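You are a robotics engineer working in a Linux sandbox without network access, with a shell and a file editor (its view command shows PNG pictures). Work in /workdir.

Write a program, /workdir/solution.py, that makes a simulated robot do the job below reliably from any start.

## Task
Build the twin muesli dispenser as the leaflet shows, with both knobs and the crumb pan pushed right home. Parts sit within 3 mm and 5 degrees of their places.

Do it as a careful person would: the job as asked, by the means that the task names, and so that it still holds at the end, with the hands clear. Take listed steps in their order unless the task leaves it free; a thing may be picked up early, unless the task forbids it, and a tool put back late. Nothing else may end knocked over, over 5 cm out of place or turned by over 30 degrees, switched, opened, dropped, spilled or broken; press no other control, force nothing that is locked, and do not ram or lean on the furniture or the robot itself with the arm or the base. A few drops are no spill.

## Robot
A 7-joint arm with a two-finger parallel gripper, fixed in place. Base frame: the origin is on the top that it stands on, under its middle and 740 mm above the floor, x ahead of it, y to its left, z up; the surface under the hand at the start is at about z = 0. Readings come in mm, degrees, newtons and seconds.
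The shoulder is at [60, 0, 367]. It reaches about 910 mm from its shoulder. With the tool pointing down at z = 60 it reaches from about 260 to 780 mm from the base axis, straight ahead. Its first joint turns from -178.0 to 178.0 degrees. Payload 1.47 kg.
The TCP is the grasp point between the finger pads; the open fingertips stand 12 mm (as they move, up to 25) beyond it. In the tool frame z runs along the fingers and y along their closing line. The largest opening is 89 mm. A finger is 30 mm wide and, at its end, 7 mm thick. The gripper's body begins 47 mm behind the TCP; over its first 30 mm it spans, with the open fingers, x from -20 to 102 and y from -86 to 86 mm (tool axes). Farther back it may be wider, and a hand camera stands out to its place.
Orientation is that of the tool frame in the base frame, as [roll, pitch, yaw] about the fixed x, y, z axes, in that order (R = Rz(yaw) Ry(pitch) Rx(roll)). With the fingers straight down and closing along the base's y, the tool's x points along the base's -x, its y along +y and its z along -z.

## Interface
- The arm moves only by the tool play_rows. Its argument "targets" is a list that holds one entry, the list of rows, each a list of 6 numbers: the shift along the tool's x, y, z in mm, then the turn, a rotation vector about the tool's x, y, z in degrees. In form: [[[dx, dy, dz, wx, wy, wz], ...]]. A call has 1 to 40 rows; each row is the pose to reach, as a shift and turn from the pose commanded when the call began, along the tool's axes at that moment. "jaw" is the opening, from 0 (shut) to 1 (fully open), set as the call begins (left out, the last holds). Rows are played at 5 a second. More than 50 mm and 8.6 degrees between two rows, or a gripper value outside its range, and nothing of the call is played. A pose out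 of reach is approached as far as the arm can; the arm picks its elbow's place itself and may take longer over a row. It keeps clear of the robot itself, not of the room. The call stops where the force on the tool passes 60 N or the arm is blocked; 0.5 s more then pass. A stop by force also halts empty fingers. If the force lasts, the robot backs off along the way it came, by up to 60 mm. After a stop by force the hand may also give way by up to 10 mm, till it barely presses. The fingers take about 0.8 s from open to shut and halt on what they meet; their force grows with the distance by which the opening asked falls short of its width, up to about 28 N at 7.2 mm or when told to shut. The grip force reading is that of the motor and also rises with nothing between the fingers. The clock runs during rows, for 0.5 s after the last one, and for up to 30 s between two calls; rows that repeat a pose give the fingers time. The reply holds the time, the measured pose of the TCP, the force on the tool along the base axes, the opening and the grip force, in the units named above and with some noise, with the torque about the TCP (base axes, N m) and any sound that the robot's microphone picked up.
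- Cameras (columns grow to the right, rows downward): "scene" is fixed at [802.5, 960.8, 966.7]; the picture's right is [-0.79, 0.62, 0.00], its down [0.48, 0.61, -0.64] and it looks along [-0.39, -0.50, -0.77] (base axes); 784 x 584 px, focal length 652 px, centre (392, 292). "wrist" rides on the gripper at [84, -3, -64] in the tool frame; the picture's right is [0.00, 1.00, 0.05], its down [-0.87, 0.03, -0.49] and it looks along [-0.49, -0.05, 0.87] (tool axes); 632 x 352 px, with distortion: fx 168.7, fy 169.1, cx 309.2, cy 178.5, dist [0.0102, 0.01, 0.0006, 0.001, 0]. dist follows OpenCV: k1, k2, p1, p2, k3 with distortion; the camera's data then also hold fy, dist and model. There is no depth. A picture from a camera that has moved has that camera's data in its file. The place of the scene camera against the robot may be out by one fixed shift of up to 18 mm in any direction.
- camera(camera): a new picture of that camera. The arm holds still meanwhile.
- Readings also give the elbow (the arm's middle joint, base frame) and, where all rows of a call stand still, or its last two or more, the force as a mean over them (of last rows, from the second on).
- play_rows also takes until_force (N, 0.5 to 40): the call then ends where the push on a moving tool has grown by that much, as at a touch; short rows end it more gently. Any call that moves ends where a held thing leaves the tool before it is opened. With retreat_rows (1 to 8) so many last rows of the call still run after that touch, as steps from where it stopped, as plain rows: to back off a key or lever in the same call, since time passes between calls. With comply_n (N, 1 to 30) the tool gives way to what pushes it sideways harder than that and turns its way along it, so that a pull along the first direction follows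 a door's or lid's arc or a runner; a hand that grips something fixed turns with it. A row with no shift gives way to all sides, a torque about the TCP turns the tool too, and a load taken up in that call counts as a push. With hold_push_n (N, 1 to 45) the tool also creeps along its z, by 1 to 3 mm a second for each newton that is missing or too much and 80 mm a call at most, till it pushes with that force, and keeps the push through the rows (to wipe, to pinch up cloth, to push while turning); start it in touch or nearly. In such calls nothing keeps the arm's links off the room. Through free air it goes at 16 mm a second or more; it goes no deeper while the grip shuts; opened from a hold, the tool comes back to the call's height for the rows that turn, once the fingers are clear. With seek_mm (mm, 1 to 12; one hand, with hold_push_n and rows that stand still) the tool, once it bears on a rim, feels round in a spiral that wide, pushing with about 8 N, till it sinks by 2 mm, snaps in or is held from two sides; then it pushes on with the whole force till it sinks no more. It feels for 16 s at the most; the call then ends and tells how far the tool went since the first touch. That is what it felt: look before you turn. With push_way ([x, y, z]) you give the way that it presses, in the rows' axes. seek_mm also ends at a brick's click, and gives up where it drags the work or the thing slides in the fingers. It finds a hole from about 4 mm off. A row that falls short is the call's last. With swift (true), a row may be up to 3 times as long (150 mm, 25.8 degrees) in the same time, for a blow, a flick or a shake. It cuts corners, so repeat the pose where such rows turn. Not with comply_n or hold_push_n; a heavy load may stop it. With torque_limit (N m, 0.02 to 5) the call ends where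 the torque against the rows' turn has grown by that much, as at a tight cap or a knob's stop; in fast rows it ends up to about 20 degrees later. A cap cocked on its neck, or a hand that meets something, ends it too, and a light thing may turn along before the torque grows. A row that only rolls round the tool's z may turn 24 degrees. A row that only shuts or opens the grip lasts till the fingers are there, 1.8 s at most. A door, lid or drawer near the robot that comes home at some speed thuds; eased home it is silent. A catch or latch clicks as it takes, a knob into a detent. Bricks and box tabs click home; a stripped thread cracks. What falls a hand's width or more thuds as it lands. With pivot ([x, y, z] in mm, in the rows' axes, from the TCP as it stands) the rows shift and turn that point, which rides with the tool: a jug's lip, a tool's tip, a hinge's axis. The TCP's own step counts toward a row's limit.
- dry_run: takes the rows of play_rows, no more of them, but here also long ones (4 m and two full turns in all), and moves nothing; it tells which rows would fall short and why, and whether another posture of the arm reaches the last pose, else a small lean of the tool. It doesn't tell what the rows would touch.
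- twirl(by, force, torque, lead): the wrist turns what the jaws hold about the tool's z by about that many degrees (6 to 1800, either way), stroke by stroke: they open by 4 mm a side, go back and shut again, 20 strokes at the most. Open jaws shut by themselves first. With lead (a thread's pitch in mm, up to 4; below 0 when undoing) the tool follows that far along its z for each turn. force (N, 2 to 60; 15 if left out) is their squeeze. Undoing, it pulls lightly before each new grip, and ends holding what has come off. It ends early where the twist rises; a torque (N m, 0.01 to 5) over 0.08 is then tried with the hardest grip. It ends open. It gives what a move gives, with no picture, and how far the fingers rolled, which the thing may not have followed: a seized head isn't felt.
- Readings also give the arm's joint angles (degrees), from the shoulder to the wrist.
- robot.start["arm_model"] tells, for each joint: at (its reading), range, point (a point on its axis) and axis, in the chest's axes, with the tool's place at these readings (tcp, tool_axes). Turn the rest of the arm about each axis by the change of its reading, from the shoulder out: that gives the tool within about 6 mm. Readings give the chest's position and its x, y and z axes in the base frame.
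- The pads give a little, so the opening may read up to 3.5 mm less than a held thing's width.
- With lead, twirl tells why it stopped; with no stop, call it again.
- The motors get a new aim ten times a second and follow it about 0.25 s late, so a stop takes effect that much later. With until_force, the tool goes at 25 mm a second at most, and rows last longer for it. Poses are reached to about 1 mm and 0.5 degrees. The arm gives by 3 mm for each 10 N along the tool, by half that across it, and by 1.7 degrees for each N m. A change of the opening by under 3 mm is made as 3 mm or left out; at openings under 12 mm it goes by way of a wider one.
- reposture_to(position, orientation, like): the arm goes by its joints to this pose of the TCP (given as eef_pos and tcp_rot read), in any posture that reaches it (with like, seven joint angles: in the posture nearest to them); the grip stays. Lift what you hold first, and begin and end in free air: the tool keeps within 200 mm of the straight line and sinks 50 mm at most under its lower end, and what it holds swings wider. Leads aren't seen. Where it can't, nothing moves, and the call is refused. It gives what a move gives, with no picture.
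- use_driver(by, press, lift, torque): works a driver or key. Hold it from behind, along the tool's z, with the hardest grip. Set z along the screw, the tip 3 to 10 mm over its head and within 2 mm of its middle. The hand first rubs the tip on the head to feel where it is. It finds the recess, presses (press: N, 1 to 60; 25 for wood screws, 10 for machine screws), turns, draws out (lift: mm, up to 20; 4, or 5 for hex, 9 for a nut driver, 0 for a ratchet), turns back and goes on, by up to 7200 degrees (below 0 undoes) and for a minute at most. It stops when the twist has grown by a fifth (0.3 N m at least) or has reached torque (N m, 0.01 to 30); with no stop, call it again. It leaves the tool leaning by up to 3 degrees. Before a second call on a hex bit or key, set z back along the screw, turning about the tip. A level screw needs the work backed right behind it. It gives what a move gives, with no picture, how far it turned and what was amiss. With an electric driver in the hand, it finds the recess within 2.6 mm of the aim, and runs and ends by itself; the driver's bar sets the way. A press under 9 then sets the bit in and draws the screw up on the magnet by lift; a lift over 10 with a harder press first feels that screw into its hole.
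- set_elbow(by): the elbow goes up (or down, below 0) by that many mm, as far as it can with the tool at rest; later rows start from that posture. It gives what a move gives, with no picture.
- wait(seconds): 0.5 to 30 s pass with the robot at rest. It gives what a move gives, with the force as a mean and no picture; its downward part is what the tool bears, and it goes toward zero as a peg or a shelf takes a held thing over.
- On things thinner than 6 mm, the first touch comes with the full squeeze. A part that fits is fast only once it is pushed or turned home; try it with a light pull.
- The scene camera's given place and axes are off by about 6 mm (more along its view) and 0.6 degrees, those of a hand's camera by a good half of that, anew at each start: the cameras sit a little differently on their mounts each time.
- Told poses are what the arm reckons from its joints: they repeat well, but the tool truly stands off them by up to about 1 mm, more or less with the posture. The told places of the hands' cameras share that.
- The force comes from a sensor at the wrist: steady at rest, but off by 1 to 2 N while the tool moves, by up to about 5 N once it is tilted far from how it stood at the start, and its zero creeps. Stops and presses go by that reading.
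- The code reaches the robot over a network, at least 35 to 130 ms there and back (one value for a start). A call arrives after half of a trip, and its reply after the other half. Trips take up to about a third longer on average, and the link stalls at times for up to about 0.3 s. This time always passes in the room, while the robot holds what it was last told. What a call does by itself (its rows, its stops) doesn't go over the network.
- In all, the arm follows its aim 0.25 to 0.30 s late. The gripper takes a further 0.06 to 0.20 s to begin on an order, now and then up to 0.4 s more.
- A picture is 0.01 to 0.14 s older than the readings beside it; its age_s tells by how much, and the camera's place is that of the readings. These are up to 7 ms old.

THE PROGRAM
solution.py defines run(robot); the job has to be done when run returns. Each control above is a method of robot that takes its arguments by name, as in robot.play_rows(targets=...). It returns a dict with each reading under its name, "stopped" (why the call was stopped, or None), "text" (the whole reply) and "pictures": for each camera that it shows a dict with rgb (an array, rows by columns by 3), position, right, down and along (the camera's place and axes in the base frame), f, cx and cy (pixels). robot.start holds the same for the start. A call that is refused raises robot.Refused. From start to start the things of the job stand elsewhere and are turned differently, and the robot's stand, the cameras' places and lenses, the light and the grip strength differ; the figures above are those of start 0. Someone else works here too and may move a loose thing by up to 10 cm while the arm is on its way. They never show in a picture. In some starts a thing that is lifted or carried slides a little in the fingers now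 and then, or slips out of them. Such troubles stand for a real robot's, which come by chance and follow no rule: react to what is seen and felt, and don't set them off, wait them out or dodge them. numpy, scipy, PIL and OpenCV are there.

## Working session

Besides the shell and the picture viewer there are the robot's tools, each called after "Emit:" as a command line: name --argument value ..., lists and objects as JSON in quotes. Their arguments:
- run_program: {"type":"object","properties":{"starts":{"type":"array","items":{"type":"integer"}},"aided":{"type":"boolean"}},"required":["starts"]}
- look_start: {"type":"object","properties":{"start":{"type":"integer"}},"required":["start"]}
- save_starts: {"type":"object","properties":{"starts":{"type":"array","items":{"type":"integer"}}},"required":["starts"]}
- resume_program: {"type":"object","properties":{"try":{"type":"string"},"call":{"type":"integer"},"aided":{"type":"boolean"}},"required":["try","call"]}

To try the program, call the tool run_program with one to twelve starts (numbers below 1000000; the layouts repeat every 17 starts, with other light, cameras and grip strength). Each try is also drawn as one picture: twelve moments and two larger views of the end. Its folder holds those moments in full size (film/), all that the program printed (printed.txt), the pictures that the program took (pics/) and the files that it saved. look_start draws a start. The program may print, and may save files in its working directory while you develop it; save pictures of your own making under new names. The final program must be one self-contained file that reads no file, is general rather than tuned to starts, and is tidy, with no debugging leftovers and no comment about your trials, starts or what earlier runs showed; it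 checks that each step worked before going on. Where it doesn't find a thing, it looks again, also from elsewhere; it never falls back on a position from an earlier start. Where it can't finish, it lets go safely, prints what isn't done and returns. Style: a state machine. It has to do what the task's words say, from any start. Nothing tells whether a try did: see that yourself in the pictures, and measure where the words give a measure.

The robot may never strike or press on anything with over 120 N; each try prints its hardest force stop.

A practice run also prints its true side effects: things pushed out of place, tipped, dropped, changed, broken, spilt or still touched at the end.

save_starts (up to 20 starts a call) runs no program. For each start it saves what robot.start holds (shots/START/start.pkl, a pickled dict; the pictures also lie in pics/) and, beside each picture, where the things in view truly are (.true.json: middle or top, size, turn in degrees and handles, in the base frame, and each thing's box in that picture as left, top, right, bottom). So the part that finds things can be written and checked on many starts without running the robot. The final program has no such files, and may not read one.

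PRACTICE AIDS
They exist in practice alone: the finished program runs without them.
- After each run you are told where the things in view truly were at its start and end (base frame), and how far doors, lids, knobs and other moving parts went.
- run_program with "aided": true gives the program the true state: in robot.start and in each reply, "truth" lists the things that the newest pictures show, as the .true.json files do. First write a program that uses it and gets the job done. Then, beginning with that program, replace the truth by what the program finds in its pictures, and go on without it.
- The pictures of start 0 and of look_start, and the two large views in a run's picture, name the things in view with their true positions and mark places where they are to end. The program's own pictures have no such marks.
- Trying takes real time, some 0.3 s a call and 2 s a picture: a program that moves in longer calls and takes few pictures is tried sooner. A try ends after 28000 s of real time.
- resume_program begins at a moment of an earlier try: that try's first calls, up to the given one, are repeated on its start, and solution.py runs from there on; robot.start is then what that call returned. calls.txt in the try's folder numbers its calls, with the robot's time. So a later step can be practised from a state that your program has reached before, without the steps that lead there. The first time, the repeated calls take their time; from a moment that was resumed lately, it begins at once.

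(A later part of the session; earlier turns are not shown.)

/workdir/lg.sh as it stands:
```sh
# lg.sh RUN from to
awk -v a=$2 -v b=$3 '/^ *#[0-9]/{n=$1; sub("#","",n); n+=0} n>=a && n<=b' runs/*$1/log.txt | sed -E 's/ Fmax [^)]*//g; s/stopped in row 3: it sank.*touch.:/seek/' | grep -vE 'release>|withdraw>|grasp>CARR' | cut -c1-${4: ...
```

Emit:
run_program --starts '[76,93,73,74]' --aided true

```text
start 76: the program ran to its end; ended at 2148 s after 1043 calls; force stops 0; side effects: none; picture: runs/040_start76/film.png
truly, at the start (base frame, mm): crumb pan middle [598.0, -23.0, 10.0], turned 40.0 degrees; muesli tag middle [277.0, -396.0, 20.0], turned 11.0 degrees; chute middle [295.0, 153.0, 38.0], turned -62.0 degrees; paddle wheel middle [259.0, -75.0, 12.0], turned 25.0 degrees; portion knob middle [449.0, -245.0, 14.0], turned 79.0 degrees; hopper middle [144.0, -306.0, 65.0], turned -44.0 degrees; hopper lid middle [694.0, 140.0, 8.0], turned -129.0 degrees; granola tag middle [472.0, -189.0, 20.0], turned 78.0 degrees; chute middle [507.0, 397.0, 38.0], turned -161.0 degrees; paddle wheel middle [618.0, 289.0, 12.0], turned 35.0 degrees; portion knob middle [223.0, -397.0, 14.0], turned 12.0 degrees; hopper middle [638.0, 501.0, 34.0], turned -132.0 degrees; hopper lid middle [839.0, 296.0, 8.0], turned 81.0 degrees; dispenser stand middle [449.0, 90.0, 59.0], turned 53.0 degrees; leaflet middle [431.0, 526.0, 117.0], turned 49.0 degrees; hopper holder middle [706.0, 352.0, 3.0], turned 50.0 degrees
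truly, at the end (base frame, mm): crumb pan middle [443.0, 94.0, 20.0], turned 53.0 degrees; muesli tag middle [391.0, -23.0, 137.0], turned 53.0 degrees; chute middle [399.0, 44.0, 138.0], turned -127.0 degrees; paddle wheel middle [398.0, 45.0, 144.0], turned 53.0 degrees; portion knob middle [410.0, 35.0, 144.0], turned 53.0 degrees; hopper middle [480.0, 150.0, 243.0], turned 53.0 degrees; hopper lid middle [694.0, 140.0, 8.0], turned -129.0 degrees; granola tag middle [541.0, 177.0, 137.0], turned 53.0 degrees; chute middle [480.0, 150.0, 138.0], turned -127.0 degrees; paddle wheel middle [479.0, 151.0, 144.0], turned 53.0 degrees; portion knob middle [492.0, 142.0, 144.0], turned 53.0 degrees; hopper middle [301.0, -412.0, 65.0], turned 76.0 degrees; hopper lid middle [364.0, -294.0, 8.0], turned 135.0 degrees; parts rest middle [191.0, -347.0, 3.0], turned -21.0 degrees; hopper holder middle [218.0, -205.0, 3.0], turned 47.0 degrees; parts rest middle [458.0, -208.0, 3.0], turned 79.0 degrees
CARRY: the stand or the part has shifted
APPROACH: the hopper is not where it was
APPROACH: the hopper is gone
CARRY: the stand or the part has shifted
APPROACH: the hopper is gone
APPROACH: the hopper is not where it was
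APPROACH: the hopper is gone
CARRY: the held thing left the tool; the commanded pose is now the measured one
APPROACH: something has been moved
GRASP: the fingers did not close on the hopper
GRASP: the fingers did not close on the hopper
GRASP: the fingers did not close on the hopper
GRASP: the fingers did not close on the hopper
Not fitted: left hopper, left lid, right lid
END mem 911

start 93: the program ran to its end; ended at 1615 s after 960 calls; force stops 0; side effects: none; picture: runs/040_start93/film.png
truly, at the start (base frame, mm): crumb pan middle [598.0, -23.0, 10.0], turned 40.0 degrees; muesli tag middle [277.0, -396.0, 20.0], turned 11.0 degrees; chute middle [295.0, 153.0, 38.0], turned -62.0 degrees; paddle wheel middle [259.0, -75.0, 12.0], turned 25.0 degrees; portion knob middle [449.0, -245.0, 14.0], turned 79.0 degrees; hopper middle [144.0, -306.0, 65.0], turned -44.0 degrees; hopper lid middle [694.0, 140.0, 8.0], turned -129.0 degrees; granola tag middle [472.0, -189.0, 20.0], turned 78.0 degrees; chute middle [507.0, 397.0, 38.0], turned -161.0 degrees; paddle wheel middle [618.0, 289.0, 12.0], turned 35.0 degrees; portion knob middle [223.0, -397.0, 14.0], turned 12.0 degrees; hopper middle [625.0, 510.0, 34.0], turned -124.0 degrees; hopper lid middle [839.0, 296.0, 8.0], turned 81.0 degrees; parts rest middle [458.0, -208.0, 3.0], turned 79.0 degrees; dispenser stand middle [449.0, 90.0, 59.0], turned 53.0 degrees; hopper holder middle [218.0, -205.0, 3.0], turned 47.0 degrees
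truly, at the end (base frame, mm): crumb pan middle [445.0, 95.0, 20.0], turned 54.0 degrees; muesli tag middle [393.0, -25.0, 137.0], turned 54.0 degrees; chute middle [401.0, 43.0, 138.0], turned -126.0 degrees; paddle wheel middle [400.0, 44.0, 144.0], turned 54.0 degrees; portion knob middle [413.0, 34.0, 144.0], turned 54.0 degrees; hopper middle [480.0, 151.0, 243.0], turned -126.0 degrees; hopper lid middle [694.0, 140.0, 8.0], turned -129.0 degrees; granola tag middle [542.0, 179.0, 137.0], turned 54.0 degrees; chute middle [480.0, 150.0, 138.0], turned -126.0 degrees; paddle wheel middle [478.0, 150.0, 144.0], turned 54.0 degrees; portion knob middle [492.0, 141.0, 144.0], turned 54.0 degrees; hopper middle [625.0, 510.0, 34.0], turned -124.0 degrees; hopper lid middle [585.0, -62.0, 8.0], turned -90.0 degrees; hopper holder middle [706.0, 352.0, 3.0], turned 50.0 degrees; leaflet middle [413.0, 538.0, 117.0], turned 54.0 degrees; dispenser stand middle [449.0, 91.0, 59.0], turned 54.0 degrees
LOWER: the pan does not go in
CARRY: the held thing left the tool; the commanded pose is now the measured one
APPROACH: the hopper is not where it was
CHOOSE: there is no way to take the hopper
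CHOOSE: there is no way to take the hopper
CHOOSE: there is no way to take the hopper
Not fitted: left hopper, left lid, right lid
END right wheel[-2,2.1,0.7;0,0] mem 859

start 73: the program ran to its end; ended at 999 s after 734 calls; force stops 0; side effects: none; picture: runs/040_start73/film.png
truly, at the start (base frame, mm): crumb pan middle [417.0, -303.0, 17.0], turned 35.0 degrees; muesli tag middle [281.0, -413.0, 28.0], turned 39.0 degrees; chute middle [42.0, -213.0, 46.0], turned -15.0 degrees; paddle wheel middle [114.0, -275.0, 19.0], turned 71.0 degrees; portion knob middle [231.0, -445.0, 21.0], turned 30.0 degrees; hopper middle [-38.0, -331.0, 82.0], turned -154.0 degrees; hopper lid middle [28.0, -509.0, 16.0], turned -13.0 degrees; granola tag middle [650.0, -171.0, 28.0], turned -126.0 degrees; chute middle [313.0, 5.0, 46.0], turned -119.0 degrees; paddle wheel middle [537.0, -108.0, 19.0], turned 42.0 degrees; portion knob middle [602.0, -209.0, 21.0], turned 45.0 degrees; hopper middle [527.0, 93.0, 74.0], turned -67.0 degrees; hopper lid middle [807.0, -18.0, 16.0], turned 38.0 degrees; dispenser stand middle [318.0, -154.0, 68.0], turned 34.0 degrees; parts rest middle [631.0, -184.0, 11.0], turned 45.0 degrees; parts rest middle [265.0, -427.0, 11.0], turned 30.0 degrees
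truly, at the end (base frame, mm): crumb pan middle [314.0, -146.0, 27.0], turned 34.0 degrees; muesli tag middle [225.0, -241.0, 146.0], turned 34.0 degrees; chute middle [254.0, -180.0, 147.0], turned 34.0 degrees; paddle wheel middle [253.0, -179.0, 153.0], turned -145.0 degrees; portion knob middle [375.0, -117.0, 153.0], turned 34.0 degrees; hopper middle [254.0, -181.0, 254.0], turned 35.0 degrees; hopper lid middle [367.0, -105.0, 337.0], turned 34.0 degrees; granola tag middle [435.0, -97.0, 146.0], turned -146.0 degrees; chute middle [367.0, -104.0, 147.0], turned -146.0 degrees; paddle wheel middle [366.0, -103.0, 153.0], turned 34.0 degrees; portion knob middle [262.0, -193.0, 153.0], turned 35.0 degrees; hopper middle [367.0, -105.0, 254.0], turned -146.0 degrees; hopper lid middle [253.0, -181.0, 337.0], turned 35.0 degrees
The dispenser is built.
END mem 618

start 74: the program ran to its end; ended at 1147 s after 845 calls; force stops 0; side effects: none; picture: runs/040_start74/film.png
truly, at the start (base frame, mm): crumb pan middle [479.0, 184.0, 18.0], turned 90.0 degrees; muesli tag middle [527.0, -10.0, 29.0], turned -98.0 degrees; chute middle [209.0, -14.0, 49.0], turned 88.0 degrees; paddle wheel middle [337.0, -40.0, 20.0], turned 64.0 degrees; portion knob middle [477.0, -73.0, 22.0], turned 81.0 degrees; hopper middle [234.0, -163.0, 78.0], turned -60.0 degrees; hopper lid middle [468.0, 448.0, 16.0], turned -95.0 degrees; granola tag middle [451.0, -227.0, 29.0], turned -134.0 degrees; chute middle [136.0, 340.0, 49.0], turned -9.0 degrees; paddle wheel middle [347.0, 434.0, 20.0], turned 90.0 degrees; portion knob middle [381.0, -290.0, 22.0], turned 135.0 degrees; hopper middle [323.0, 690.0, 78.0], turned -76.0 degrees; hopper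 lid middle [465.0, 641.0, 16.0], turned 174.0 degrees; dispenser stand middle [297.0, 198.0, 72.0], turned 84.0 degrees; parts rest middle [485.0, -32.0, 11.0], turned 81.0 degrees
truly, at the end (base frame, mm): crumb pan middle [288.0, 197.0, 28.0], turned 84.0 degrees; muesli tag middle [304.0, 59.0, 157.0], turned -97.0 degrees; chute middle [274.0, 126.0, 157.0], turned 83.0 degrees; paddle wheel middle [273.0, 125.0, 165.0], turned 84.0 degrees; portion knob middle [305.0, 268.0, 164.0], turned 83.0 degrees; hopper middle [275.0, 125.0, 273.0], turned -97.0 degrees; hopper lid middle [290.0, 271.0, 363.0], turned -97.0 degrees; granola tag middle [334.0, 331.0, 157.0], turned -96.0 degrees; chute middle [290.0, 271.0, 157.0], turned 84.0 degrees; paddle wheel middle [288.0, 270.0, 165.0], turned 83.0 degrees; portion knob middle [290.0, 123.0, 164.0], turned 84.0 degrees; hopper middle [289.0, 271.0, 273.0], turned -97.0 degrees; hopper lid middle [274.0, 125.0, 363.0], turned 83.0 degrees
APPROACH: the pan is not where it was
The dispenser is built.
END left wheel[-2,1,0.9;0,0] right wheel[-1.8,2.3,0.9;-1,0] left lid[-1.9,0,2;-1,0] mem 681
```

```bash
cd /workdir && awk '/== park hopper|== (left|right) hopper/{p=1} /== / && !/hopper/{p=0} p' runs/040_start76/log.txt | sed -E 's/ Fmax [^)]*//g; s/rest:999mm\|[0-9]+ //g' | grep -vE 'release>|withdraw>|recover>' | cut -c1-170 | head -70
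```

```text
#133 choose>APPR == park hopper cost 80 w48 lean 15,0  cpu21
#148 approach>GRAS  hopp[-0.2,0.1,-0.2|52] hopp[-0.3,0.1,-0.1|40] hopp[-0.2,-0.6,0.1|30]
#151 grasp>CARR gap 48.0 
    refused reposture_to it found no way there; nothing moved [34. 68.  1. 26.  3. 71. 76.] [17. 45.  0. 58.  1. 70. 15.]
#156 carry>None  held[52,72,72|31] stand[-0.1,-0.3,-0.1|64] cpu7
CARRY: the stand or the part has shifted
#163 carry>LOWE  held[0.1,-0.2,-0.1|35] stand[-0.1,-0.3,0|62] held[-0.1,0.4,0.1|35] stand[0.1,0.3,0.3|61]
#178 lower>RELE  creep(3.6)
#184 check>RECO  hopp[-1.3,-1.6,0|43] cpu7
#185 choose>APPR == park hopper cost 71 w48 lean 60,30  cpu22
#199 approach>None rest:268mm|61 hopper:118mm|48 knob:274mm|100 missing [] hopp[-0.2,-0.1,-0.2|30] hopp[0,0,-0.2|28] hopp[0.1,-0.1,0.1|26] cpu11
APPROACH: the hopper is not where it was
#201 choose>APPR == park hopper cost 75 w48 lean 60,30  cpu21
#210 approach>None rest:268mm|60 missing ['hopper'] hopp[0.3,0.3,-0.2|16]
APPROACH: the hopper is gone
#236 search>CHOO wheel:2mm|47 knob:2mm|50 muesli tag:1mm|44 granola tag:1mm|21 missing []  cpu170
#776 choose>APPR == right hopper cost 2 w3 lean 0,0 
#784 approach>None stand:999mm|0 rest:270mm|64 missing ['hopper'] hopp[-1.1,0.4,-0.1|54] hopp[-0.2,0.1,-0.2|7] cpu21
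APPROACH: the hopper is gone
#814 search>CHOO wheel:1mm|48 knob:1mm|50 hopper:2mm|49 missing []  cpu168
#814 choose>APPR == right hopper cost 51 w3 lean 45,45 
#823 approach>GRAS  hopp[-0.2,0.1,0.1|58] hopp[0.1,0,-0.2|59] hopp[0.1,-0.1,-0.2|52]
#826 grasp>CARR gap 2.8 
#834 carry>LOWE  held[-0.2,0.2,-0.3|50] stand[-0.1,-0.3,-0.3|61] held[-0.3,0.3,-0.1|52] stand[0,0.4,0.2|61] stand[1.4,0,-0.6|50]
    #844 play_rows stopped in row 3: it sank and bears again, or is held from two sides;  {'the tool went since the first touch': [-2.2, 0.6, -10.2]} F [0.6, -0.6, 1.3]
#845 lower>RELE  creep(11) SEEK(-2.2,0.5,-10)
#851 check>CHOO  stand[-1.3,-0.2,0.6|61] seated[-0.8,-1.1,1.1,-0.1,0,-0.3|58]
#851 choose>APPR == park hopper cost 152 w48 lean 60,30  cpu82
#866 approach>None rest:268mm|62 hopper:118mm|47 missing [] hopp[0,-0.1,-0.1|38] hopp[-0.2,-0.1,-0.1|42] hopp[-0.7,0,-0.3|33] cpu68
APPROACH: the hopper is not where it was
#868 choose>APPR == park hopper cost 189 w48 lean 60,30  cpu75
#875 approach>None rest:268mm|62 missing ['hopper'] hopp[0.1,0.2,-0.1|21] cpu13
APPROACH: the hopper is gone
#911 search>CHOO wheel:2mm|48 knob:1mm|50 missing []  cpu179
#911 choose>APPR == park hopper cost 188 w48 lean 61,30  cpu83
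#926 approach>GRAS  hopp[0.3,0.3,-0.2|46] hopp[-0.4,0,-0.2|40] hopp[-0.4,-0.3,-0.1|35] cpu87
#929 grasp>CARR gap 52.5 
    #932 reposture_to the held thing left the tool; the commanded pose is now the measured o  F [-1.3, -0.3, -1.2]
#932 carry>None  
CARRY: the held thing left the tool; the commanded pose is now the measured one
#965 search>CHOO wheel:2mm|48 knob:1mm|50 hopper:1mm|39 missing []  cpu233
#965 choose>APPR == park hopper cost 151 w48 lean 60,30  cpu77
#970 approach>None stand:999mm|0 missing [] 
APPROACH: something has been moved
#970 choose>APPR == park hopper cost 79 w48 lean 30,60  cpu86
#981 approach>GRAS  hopp[-0.3,-0.3,0.1|49] hopp[0,0,0|47] hopp[-0.1,0,0|47] cpu72
#983 grasp>None gap 67.5 
GRASP: the fingers did not close on the hopper
#985 choose>APPR == park hopper cost 79 w48 lean 45,45  cpu86
#999 approach>GRAS  hopp[-0.1,0.1,0|54] hopp[0,0,0|54] hopp[0,0,0|49] cpu22
#1001 grasp>None gap 68.0 
GRASP: the fingers did not close on the hopper
#1003 choose>APPR == park hopper cost 80 w48 lean 45,45  cpu88
#1017 approach>GRAS  hopp[-0.2,0.3,0|44] hopp[-0.1,0.1,0|54] hopp[0,-0.2,0|47] cpu48
#1019 grasp>None gap 67.5 
GRASP: the fingers did not close on the hopper
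#1021 choose>APPR == park hopper cost 82 w48 lean 30,60  cpu92
#1036 approach>GRAS  hopp[0,-0.3,0|47] hopp[0.1,-0.1,0|41] hopp[0,-0.1,0|43] cpu77
#1038 grasp>None gap 67.5 
GRASP: the fingers did not close on the hopper
Not fitted: left hopper, left lid, right lid
#1041 finish>DONE  
END mem 911
```

```bash
cd /workdir && grep -B3 -A1 -E "^(LOWER|CARRY|APPROACH)" runs/040_start93/log.txt | sed -E 's/ Fmax [^)]*//g; s/rest:999mm\|[0-9]+ //g' | cut -c1-200
```

```text
#89 grasp>CARR gap 4.0 
#96 carry>LOWE  held[0,0.4,-0.2|55] stand[-0.3,0.4,-0.3|64] held[0,-1.3,-0.3|52] stand[0.4,0.9,-0.4|59] stand[-2.3,0.8,0.3|37]
#153 lower>None  creep(7.9) creep(8.9) creep(7.9) creep(9) creep(8.9) creep(8.7) creep(8.7) creep(8.8) creep(8.7)
LOWER: the pan does not go in
#157 recover>CARR  
--
#271 grasp>CARR gap 4.0 
    #272 reposture_to the held thing left the tool; the commanded pose is now the measured o {'heard': 'thud'} F [-0.8, 1.1, -0.4]
#272 carry>None  
CARRY: the held thing left the tool; the commanded pose is now the measured one
#273 recover>SEAR  
--
#784 check>CHOO  stand[-0.1,-0.1,0.1|76] seated[-1,-0.5,-0.2,-0.6,0.1,-0.3|70]
#784 choose>APPR == right hopper cost 2 w3 lean 0,0 
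#792 approach>None stand:999mm|0 rest:269mm|62 missing [] hopp[-0.1,0.1,0|48] hopp[0,0,0|7] cpu9
APPROACH: the hopper is not where it was
#793 recover>CHOO  
```

```bash
cd /workdir && ls && wc -l src/*.py && grep -n "DEV" src/*.py && ls runs | tail -20
```

```text
a.txt
b.txt
base.py
both.sh
build.py
crop.py
dev.py
ed.py
ends.sh
f_more.py
f_parts.py
f_stand.py
lg.sh
m14.pkl
mont.py
pics
rp.py
runs
shapefit.py
shots
solution.py
src
start0
t.py
t2.py
t3.py
t_chk.py
t_creep.py
t_drops.py
t_end.py
t_find.py
t_held.py
t_held2.py
t_held3.py
t_hist.py
t_inhand.py
t_knob.py
t_mc.py
t_mem.py
t_moves.py
t_pan.py
t_pitch.py
t_plan.py
t_refind.py
t_rev.py
t_seat.py
t_slide.py
t_stand.py
t_stat.py
t_sup.py
t_sv.py
t_whl.py
tr.py
truemounts.pkl
v
x_aid.py
x_drop.py
x_log.py
x_resume.py
x_sg.py
x_stop.py
x_survey.py
x_t.py
    21 src/00_head.py
   185 src/10_geometry.py
   196 src/20_parts.py
   136 src/25_robot.py
   210 src/30_vision.py
   170 src/35_find.py
   367 src/37_world.py
   106 src/40_arm.py
   410 src/50_plan.py
   540 src/60_job.py
  2341 total
src/37_world.py:199:        self.log = [thing.score for thing in distinct(best + nearby)]  # DEV
src/37_world.py:316:        self.seen = best.pose  # DEV
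src/60_job.py:375:        self.walls = walls[:]  # DEV
src/60_job.py:381:                self.walls.append(carry(arm.pose, foot) @ back)  # DEV
036_start71
036_start72
036_start76
036_start81
037_start68
037_start69
037_start70
037_start76
038_start68
038_start69
038_start76
038_start98
039_start76
039_start89
039_start93
039_start98
040_start73
040_start74
040_start76
040_start93
```

```bash
cd /workdir && cat src/50_plan.py
```

```text
# --------------------------------------------------------------------------
# Planning grasps and paths
# --------------------------------------------------------------------------

UP = np.array([0.0, 0.0, 1.0])
OVER_ALL = 180  # above this height, the hand passes over any loose thing
HIGH = 340  # and from this one it looks over the table
STAND_OFF = 55  # from here the hand takes its last look at a part

# How the hand comes to a part and leaves it.  `back` leads the empty hand away,
# `legs` the loaded one; `empty` and `loaded` are the (pose, joints) at their free ends.
Visit = namedtuple("Visit", "cost contact opening back legs empty loaded")
Plan = namedtuple("Plan", "cost part goal grip take hold pick put")


def cost_of(plan):
    return plan.cost if plan else 1000.0


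def lean(pose):
    """The tool's angle from straight down."""
    return np.degrees(np.arccos(np.clip(-pose[2, 2], -1, 1)))


def hand_room(body, poses, points):
    """The least distance, up to 10 mm, between the points and the hand at these poses."""
    room = 10.0
    for pose in poses:
        local = carry(inverse(pose), points)
        local = local[((local > body.corners.min(0) - room) & (local < body.corners.max(0) + room)).all(1)]
        near = sum(((local > solid.min(0) - room) & (local < solid.max(0) + room)).all(1)
                   for solid in body.solids)
        room = body.distance(local[near > 0]).min(initial=room)
        if room < 0:
            break
    return room


def swings(part, hold):
    """The held part in the tool's frame; if it sticks out far, also as it may swing down between the pads."""
    held = part.at(inverse(hold))
    x, _, z = held.middle
    angles = np.linspace(0, -np.degrees(np.arctan2(x, z)), 4 if abs(x) > 45 else 1)
    return [held.at(turn(y=angle) @ held.pose) for angle in angles]


def to_segment(points, a, b):
    share = np.clip(np.sum((points - a) * (b - a), -1) / length(b - a) ** 2, 0, 1)
    return length(points - a - share[..., None] * (b - a))


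class Planner:
    """Plans among a fixed set of obstacles."""

    PEDESTAL_SKIN = PEDESTAL.body.skin(10)

    def __init__(self, arm, things, table):
        self.chain, self.lens, self.things, self.table = arm.chain, arm.lens, things, table
        self.points = np.vstack([self.PEDESTAL_SKIN] + [thing.world(thing.shape.bounds) for thing in things])
        self.tree = cKDTree(self.points, balanced_tree=False)
        self.visits = {}  # those that have been worked out so far

    def hand_room(self, poses, gap):
        body = hand_body(round(gap), self.lens)
        lowest = min(carry(pose, body.corners)[:, 2].min() for pose in poses)
        near = self.points[length(self.points - poses[0][:3, 3]) < 380]
        return min(lowest - self.table + 1.5, hand_room(body, poses, near))

    def room(self, points, limit):
        """The least distance, up to the limit, from the points to any obstacle."""
        points = points.reshape(-1, 3)
        return min(limit, self.tree.query(points, distance_upper_bound=limit)[0].min(),
                   points[:, 2].min() - self.table)

    def arm_room(self, joints, riders):
        """The room around the limbs in these postures, and between them and what rides on the tool."""
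        limbs, shoulder = self.chain.limbs(joints), self.chain.shoulder
        rooms = [self.room(np.linspace(a, b, 7), radius + 40) - radius for a, b, radius in limbs]
        riders = self.riding(joints, thinned(riders, 200))
        rooms.append(to_segment(riders, shoulder * (1, 1, 0), shoulder).min() - 55)
        rooms.append(to_segment(riders, shoulder, limbs[0][1][:, None]).min() - 45)
        return min(rooms)

    def riding(self, joints, points):
        tools = self.chain.place(joints)[0]
        return points @ tools[:, :3, :3].swapaxes(1, 2) + tools[:, None, :3, 3]

    def riders(self, gap, part, hold):
        """Points of the hand and of the part that it holds, if any, in the tool's frame."""
        load = [] if hold is None else [thing.world(thinned(part.shape.skin, 300)) for thing in swings(part, hold)]
        return np.vstack([hand_skin(round(gap), self.lens), *load])

    def route(self, start, end, riders):
        """Postures that lead safely from one to the other."""
        def room(joints):
            points = self.riding(joints, riders)
            return min(self.room(points, 40), self.arm_room(joints, riders),
                       30 + points[..., 2].min() - lowest)

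        lowest = min(self.table + OVER_ALL, self.riding(np.array([start, end]), riders)[..., 2].min() - 10)
        at_ends = room(np.array([start, end]))
        best, enough = (min(4, at_ends - 3), None), min(28, at_ends - 3)
        for stops in self.detours(start, end):
            stops = [start, *stops, end]
            least = min(room(np.linspace(a, b, int(np.abs(b - a) @ (4, 4, 2, 3, 1, 2, 1) / 11) + 2))
                        for a, b in zip(stops, stops[1:]))
            if least > best[0]:
                best = least, stops[1:]
                if least >= enough:
                    break
        return best[1]

    def detours(self, start, end):
        """Ever higher stops between two postures."""
        yield []
        for height in (260, 340, 420, 500, 580):
            stops = []
            for joints in (start, end):
                pose = self.chain.place(joints)[0]
                radius = np.clip(length((pose[:3, 3] - self.chain.shoulder)[:2]), 320, 600)
                pose[:3, 3] = self.chain.around(self.chain.bearing(pose[:3, 3]), radius,
                                                max(height, pose[2, 3]))[:3, 3]
                raised, reached = self.chain.solve(pose, joints)
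                if reached:
                    stops.append(raised)
                    yield [raised]
            yield stops
        for arch in ((-5, 0, 115, 0, 70), (-5, 0, 95, 0, 90), (5, 0, 65, 0, 110)):
            stops = [np.array([joints[0], *arch, joints[6]]) for joints in (start, end)]
            yield from ([stops[0]], [stops[1]], stops)

    def posture(self, contact, paths, gap):
        """The best posture at `contact` that can follow all the paths: its cost, and where each ends."""
        best, riders = (np.inf, None), hand_skin(round(gap), self.lens)
        for joints in self.chain.postures(contact):
            cost, ends, passed = self.chain.strain(joints), [], [joints]
            for path, least in paths:
                postures = self.chain.follow(path, joints) if cost < best[0] else []
                if len(postures) < least:
                    break
                cost += 3 * (len(path) - len(postures))
                ends.append((path[len(postures) - 1], postures[-1]))
                passed += postures
            else:
                room = self.arm_room(np.array(passed), riders)
                cost += 0.06 * max(0, 30 - room) ** 2
                if room > 5 and cost < best[0]:
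                    best = cost, ends
        return best

    def viewpoint(self, pose):
        """The same for the open hand at one pose."""
        return self.posture(pose, [([pose], 1)], WIDEST)

    @staticmethod
    def way_out(contact, legs, rise):
        """Poses that lead from a contact along some legs and then up, and how many of them are a must."""
        path = [contact]
        for leg in legs:
            path += between(path[-1], shift(*leg) @ path[-1], 14)
        return path[1:] + between(path[-1], shift(z=rise) @ path[-1], 28), len(path)

    def lift(self, part):
        """The legs along which a part comes clear: straight up, or else out from under something."""
        skin = part.world(thinned(part.shape.skin, 300))
        near = [thing for thing in [PEDESTAL, *self.things]
                if length((thing.middle - part.middle)[:2]) < thing.body.radius + part.body.radius + 100]
        options = [np.array([30 * UP])] + [np.array([rise * UP, turn(z=heading(part.pose) + angle)[:3, 0] * reach])
                                           for reach in (25, 60, 120) for rise in (12, 0.5) for angle in range(0, 360, 45)]
        for legs in options:
            points = np.vstack([skin + pose[:3, 3] for pose in self.way_out(SAME, [*legs, 150 * UP], 1)[0]])
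            if all(thing.body.distance(thing.local(points)).min() > -2.5 for thing in near):
                return legs
        return options[0]

    def visit(self, part, grasp, width, legs):
        """How to take or leave the part where it is.  With it, the hand moves along the legs."""
        contact = part.pose @ grasp
        if not self.chain.postures(contact):
            return None
        foot = min(thing.at(contact @ thing.pose).foot for thing in swings(part, grasp))
        loaded = self.way_out(contact, legs, max(45, OVER_ALL + self.table - foot - legs[:, 2].sum()))
        room = self.hand_room([contact] + loaded[0], width)
        if room < 1.5:
            return None
        options, skin = [], part.world(part.shape.skin)
        for (spare, cost), back in itertools.product(((20, 0), (13, 3), (7, 10), (30, 5)), (-contact[:3, 2], UP)):
            opening, back = min(width + spare, WIDEST), back * STAND_OFF
            empty = self.way_out(contact, [back], max(30, OVER_ALL + 20 + self.table - contact[2, 3] - back[2]))
            poses = [contact] + empty[0]
            if hand_room(hand_body(round(opening), self.lens), poses[:5], skin) > 2.5:
                least = min(room, self.hand_room(poses, opening))
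                if least > 1.5:
                    options.append((cost + max(0, 7 - least) ** 2, opening, back, empty))
                if least >= min(room, 7):
                    break
        for cost, opening, back, empty in sorted(options, key=lambda option: option[0]):
            strain, ends = self.posture(contact, (empty, loaded), opening)
            if ends:
                return Visit(cost + strain, contact, opening, back, legs, *ends)
        return None

    @staticmethod
    def grasps(part, skews):
        """Each way to grip the part as it lies: (cost, grip, tool pose to take it, to hold it).

        The poses are in the part's frame.  They differ where the pads come at it
        askew, so that it turns square to them as it is lifted.
        """
        found = {}
        for grip, twin, angle, flip, skew in itertools.product(
                part.shape.grips, part.shape.twins, range(-180, 180, 15), (SAME, HALF_TURN), skews):
            frame = part.at(twin).frame(grip.frame) @ turn(y=angle) @ shift(x=12 * grip.shallow * np.sign(angle)) @ flip
            if lean(part.pose @ frame) < 65 and abs(angle) <= grip.span and not (grip.shallow and skew):
                grip = grip._replace(width=grip.width * part.size)
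                for rank, bite in enumerate(grip.bites):
                    depth = shift(z=bite * part.size - fingertip(grip.width))
                    take = frame @ turn(x=skew) @ depth
                    found[tuple(take.round(2).flat)] = grip.cost + 8 * rank + 2 * abs(skew), grip, take, frame @ depth
        return found.values()

    def transfer(self, part, goals, legs, shunned, skews=(0,)):
        """The best plan that takes the part to one of the goals, avoiding the shunned tool poses."""
        def unease(pose):
            repeats = sum(max(apart(pose, other)) < 5 for other in shunned)
            return (lean(pose) / 11) ** 2 + 15 * max(0, -pose[2, 0]) + 40 * repeats

        def visit(pose, grasp, width, way):
            key = tuple(np.concatenate([pose @ grasp, part.at(pose).middle, way], axis=None).round(2))
            if key not in self.visits:
                self.visits[key] = self.visit(part.at(pose), grasp, width, way)
            return self.visits[key]

        options, best, lift = [], None, self.lift(part)
        for cost, grip, take, hold in self.grasps(part, skews):
            cost += unease(part.pose @ take)
            for goal in goals:
                if lean(goal @ hold) < 80:
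                    blind = 30 * max(0, -(goal @ hold)[:2, 0] @ unit(legs[0])[:2])
                    options.append((cost + unease(goal @ hold) + blind, goal, grip, take, hold))
        for cost, goal, grip, take, hold in sorted(options, key=lambda option: option[0]):
            if cost + 3 >= cost_of(best):
                break
            pick = visit(part.pose, take, grip.width, lift)
            put = cost + cost_of(pick) < cost_of(best) and visit(goal, hold, grip.width, legs)
            if cost + cost_of(pick) + cost_of(put) < cost_of(best):
                best = Plan(cost + pick.cost + put.cost, part, goal, grip, take, hold, pick, put)
        return best

    def lowered(self, plan):
        """The same plan with the part carried no higher than its way calls for."""
        def at_height(visit, height):
            pose = shift(z=height - visit.loaded[0][2, 3]) @ visit.loaded[0]
            return visit._replace(loaded=(pose, self.chain.solve(pose, visit.loaded[1])[0]))

        def room(joints):
            return min(self.room(self.riding(joints, riders), 40), self.arm_room(joints, riders))

        visits, riders = (plan.pick, plan.put), self.riders(plan.grip.width, plan.part, plan.hold)
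        for height in np.arange(max(visit.contact[2, 3] + visit.legs[:, 2].sum() for visit in visits) + 12,
                                min(visit.loaded[0][2, 3] for visit in visits) - 50, 20):
            pick, put = (at_height(visit, height) for visit in visits)
            joints = np.linspace(pick.loaded[1], put.loaded[1], 60)
            if room(joints) > np.clip(room(joints[[0, -1]]) - 2, 20, 30):
                return plan._replace(pick=pick, put=put)
        return plan

    def push(self, point, stroke):
        """How the shut fingertips can come to a point and push it on by a level stroke."""
        way, options = unit(stroke), []
        for side, tilt, roll in itertools.product((0, -20, 20, -40, 40), (10, 20, 30, 45, 60), (0, 90, 180, 270)):
            tool = turn(z=np.degrees(np.arctan2(way[1], way[0])) + side) @ turn(y=-tilt) @ DOWN @ turn(z=roll)
            corners = carry(tool, np.vstack(finger_solids(0)))
            foremost = corners[corners @ way > (corners @ way).max() - 0.1].mean(0)
            if foremost @ tool[:3, 2] > fingertip(0) - 5:
                options.append((abs(side) + tilt / 2, shift(*point - foremost) @ tool))
        best = None
        for cost, contact in sorted(options, key=lambda option: option[0]):
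            ahead = between(contact, shift(*stroke) @ contact, 14)
            empty = self.way_out(contact, [-15 * way], max(60, OVER_ALL + 20 + self.table - contact[2, 3]))
            room = self.hand_room(ahead + [contact] + empty[0], 0) if cost < cost_of(best) else 0
            if room > 3:
                strain, ends = self.posture(contact, (empty, (ahead, len(ahead))), 0)
                cost += strain + max(0, 9 - room) ** 2
                if cost < cost_of(best):
                    best = Visit(cost, contact, 0, -15 * way, [stroke], *ends)
        return best

    def lookouts(self, subject, count, joints):
        """(Pose, joints) for close looks at a thing from different sides."""
        options, chosen, point = [], [], subject.middle
        others = [thing for thing in self.things if thing is not subject and not thing.shape.clear]
        for side, distance, roll in itertools.product(range(0, 360, 30), (170, 250, 320), (0, 90, -90, 180)):
            sight = shift(*point) @ turn(z=side) @ turn(y=33) @ shift(z=distance) @ DOWN
            pose = sight @ turn(z=roll) @ turn(y=18) @ shift(*np.negative(self.lens))
            hand = carry(pose, hand_skin(round(WIDEST), self.lens))
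            if (hand[:, 2].min() > self.table + OVER_ALL and self.room(hand, 40) > 35
                    and not any(thing.hides(point[None] + 25 * UP, sight[:3, 3]) for thing in others)):
                cost, ends = self.viewpoint(pose)
                if ends:
                    options.append((cost + distance / 4, side, ends[0]))
        while options and len(chosen) < count:
            _, side, end = min(options, key=lambda option: (
                option[0] + np.abs(option[2][1] - joints).max() / 15
                + sum(max(0, 100 - abs(wrap(option[1] - other))) for other, _ in chosen)))
            chosen.append((side, end))
            joints = end[1]
        return [end for _, end in chosen]


class Strategy:
    """Decides which part is moved next, and where to."""

    EASY, HARD = 68, 160  # costs of plans

    def __init__(self, arm, world):
        self.arm, self.world = arm, world
        self.shunned = []  # tool poses at which something went wrong
        self.cleared = []  # poses of parts that will stay within reach

    def planner(self, without=None, things=None):
        things = [thing for thing in things or self.world.things if thing is not without]
        return Planner(self.arm, things, self.world.table)

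    def fitting(self, part, step, planner, skews=(0,)):
        return planner.transfer(part, self.world.goals(step), self.world.legs(step), self.shunned, skews)

    def at_its_turn(self, part, step):
        """A planner for the time when all else up to this kind of part is fitted."""
        last = max(k for k, other in enumerate(STEPS) if other.part == part.name)
        fitted = [Thing(other.part, self.world.seat(other), part.size)
                  for other in STEPS[:last + 1] if other is not step]
        gone = {thing.name for thing in fitted} - {part.name}
        return self.planner(part, fitted + [thing for thing in self.world.things if thing.name not in gone])

    def free_places(self, part, planner):
        """The part at places where it has room and is easy to reach: lists of it in several turns, the best first."""
        def places(thing):
            outline = thing.world(thinned(thing.shape.skin, 150))[:, :2]
            spots, chosen = self.world.table_spots(outline), []
            room = obstacles.query(spots[:, None, :2] + outline, distance_upper_bound=90)[0].min(1, initial=90)
            worth = room - np.abs(length((spots - self.arm.chain.shoulder)[:, :2]) - 430) / 4
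            for k in np.argsort(-worth):
                if room[k] > 18 and all(length(spots[k] - spot) > 90 for spot in chosen):
                    chosen.append(spots[k])
            return [thing.at(shift(*spot) @ thing.pose) for spot in chosen[:5]]

        obstacles = cKDTree(np.unique(planner.points[:, :2] // 3, axis=0) * 3 + 1.5)
        for rest in part.shape.rests:
            for things in itertools.zip_longest(*[places(part.at(pose)) for pose in resting_turns(part, rest, 45)]):
                yield [thing for thing in things if thing]

    def parking(self, part, step, limits):
        """A plan that sets the part down where its step will cost less than the first limit that can be met."""
        now, later = self.planner(part), self.at_its_turn(part, step)
        for limit in limits:
            for places in self.free_places(part, now):
                goals = [thing.pose @ twin for thing in places
                         if cost_of(self.fitting(thing, step, later)) < limit for twin in part.shape.twins]
                plan = now.transfer(part, goals, self.world.legs(None), self.shunned, (0, -15, 15))
                if plan:
                    return plan
        return None

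    def setting_down(self, plan, hold):
        """The plan with another goal for the held part: where it was, or else wherever it can lie as it is held."""
        part, planner, origin = plan.part, self.planner(plan.part), plan.pick.contact @ inverse(plan.take)
        options = [(origin, plan.pick.legs)] + [(thing.pose @ twin, self.world.legs(None)) for places
                                                in self.free_places(part, planner) for thing in places
                                                for twin in part.shape.twins]
        for limit, (goal, legs) in itertools.product((40, 70), options):
            if max(apart(goal, plan.goal)) > 10 and lean(goal @ hold) < (70 if goal is origin else limit):
                put = planner.visit(part.at(goal), hold, plan.grip.width, legs)
                if put:
                    return plan._replace(goal=goal, put=put)
        return plan._replace(goal=origin, put=plan.pick)

    def next_move(self, steps):
        """The next plan with its step; without one if it only moves a part to a better place."""
        for step in steps if "crumb pan" in self.world.seated else []:
            for part in self.world.loose(step.part) if step.part in ("hopper", "lid") else []:
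                if step.part != steps[0].part and not any(max(apart(part.pose, pose)) < 12 for pose in self.cleared):
                    self.cleared.append(part.pose)
                    if cost_of(self.fitting(part, step, self.at_its_turn(part, step))) > self.EASY:
                        plan = self.parking(part, step, [self.EASY])
                        if plan:
                            return plan, None

        due, parts = [step for step in steps if step.part == steps[0].part], self.world.loose(steps[0].part)
        if not parts:
            return None, None
        plans = [[self.fitting(part, step, planner) for step in due]
                 for part, planner in zip(parts, map(self.planner, parts))]
        pairings = [[(plans[k][j], due[j]) for k, j in zip(order, range(len(due)))]
                    for order in itertools.permutations(range(len(parts)))]
        pairing = min(pairings, key=lambda pairs: sum(cost_of(plan) for plan, _ in pairs))
        plan, step = min(pairing, key=lambda pair: cost_of(pair[0]))
        if plan:
            return plan, step
        return next((move for move in self.makeshifts(parts, steps) if move[0]), (None, None))

    def makeshifts(self, parts, steps):
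        """Moves for parts that do not fit as they lie: setting one down anew, taking it askew, making room."""
        for part in parts:
            yield self.parking(part, steps[0], [self.EASY, self.HARD]), None
        for part in parts:
            yield self.fitting(part, steps[0], self.planner(part), (-15, 15, -30, 30)), steps[0]
        for other, step in {other: step for step in steps for other in self.world.loose(step.part)}.items():
            if other not in parts and any(length(part.middle - other.middle) < 200 for part in parts):
                yield self.parking(other, step, [self.EASY]), None
```

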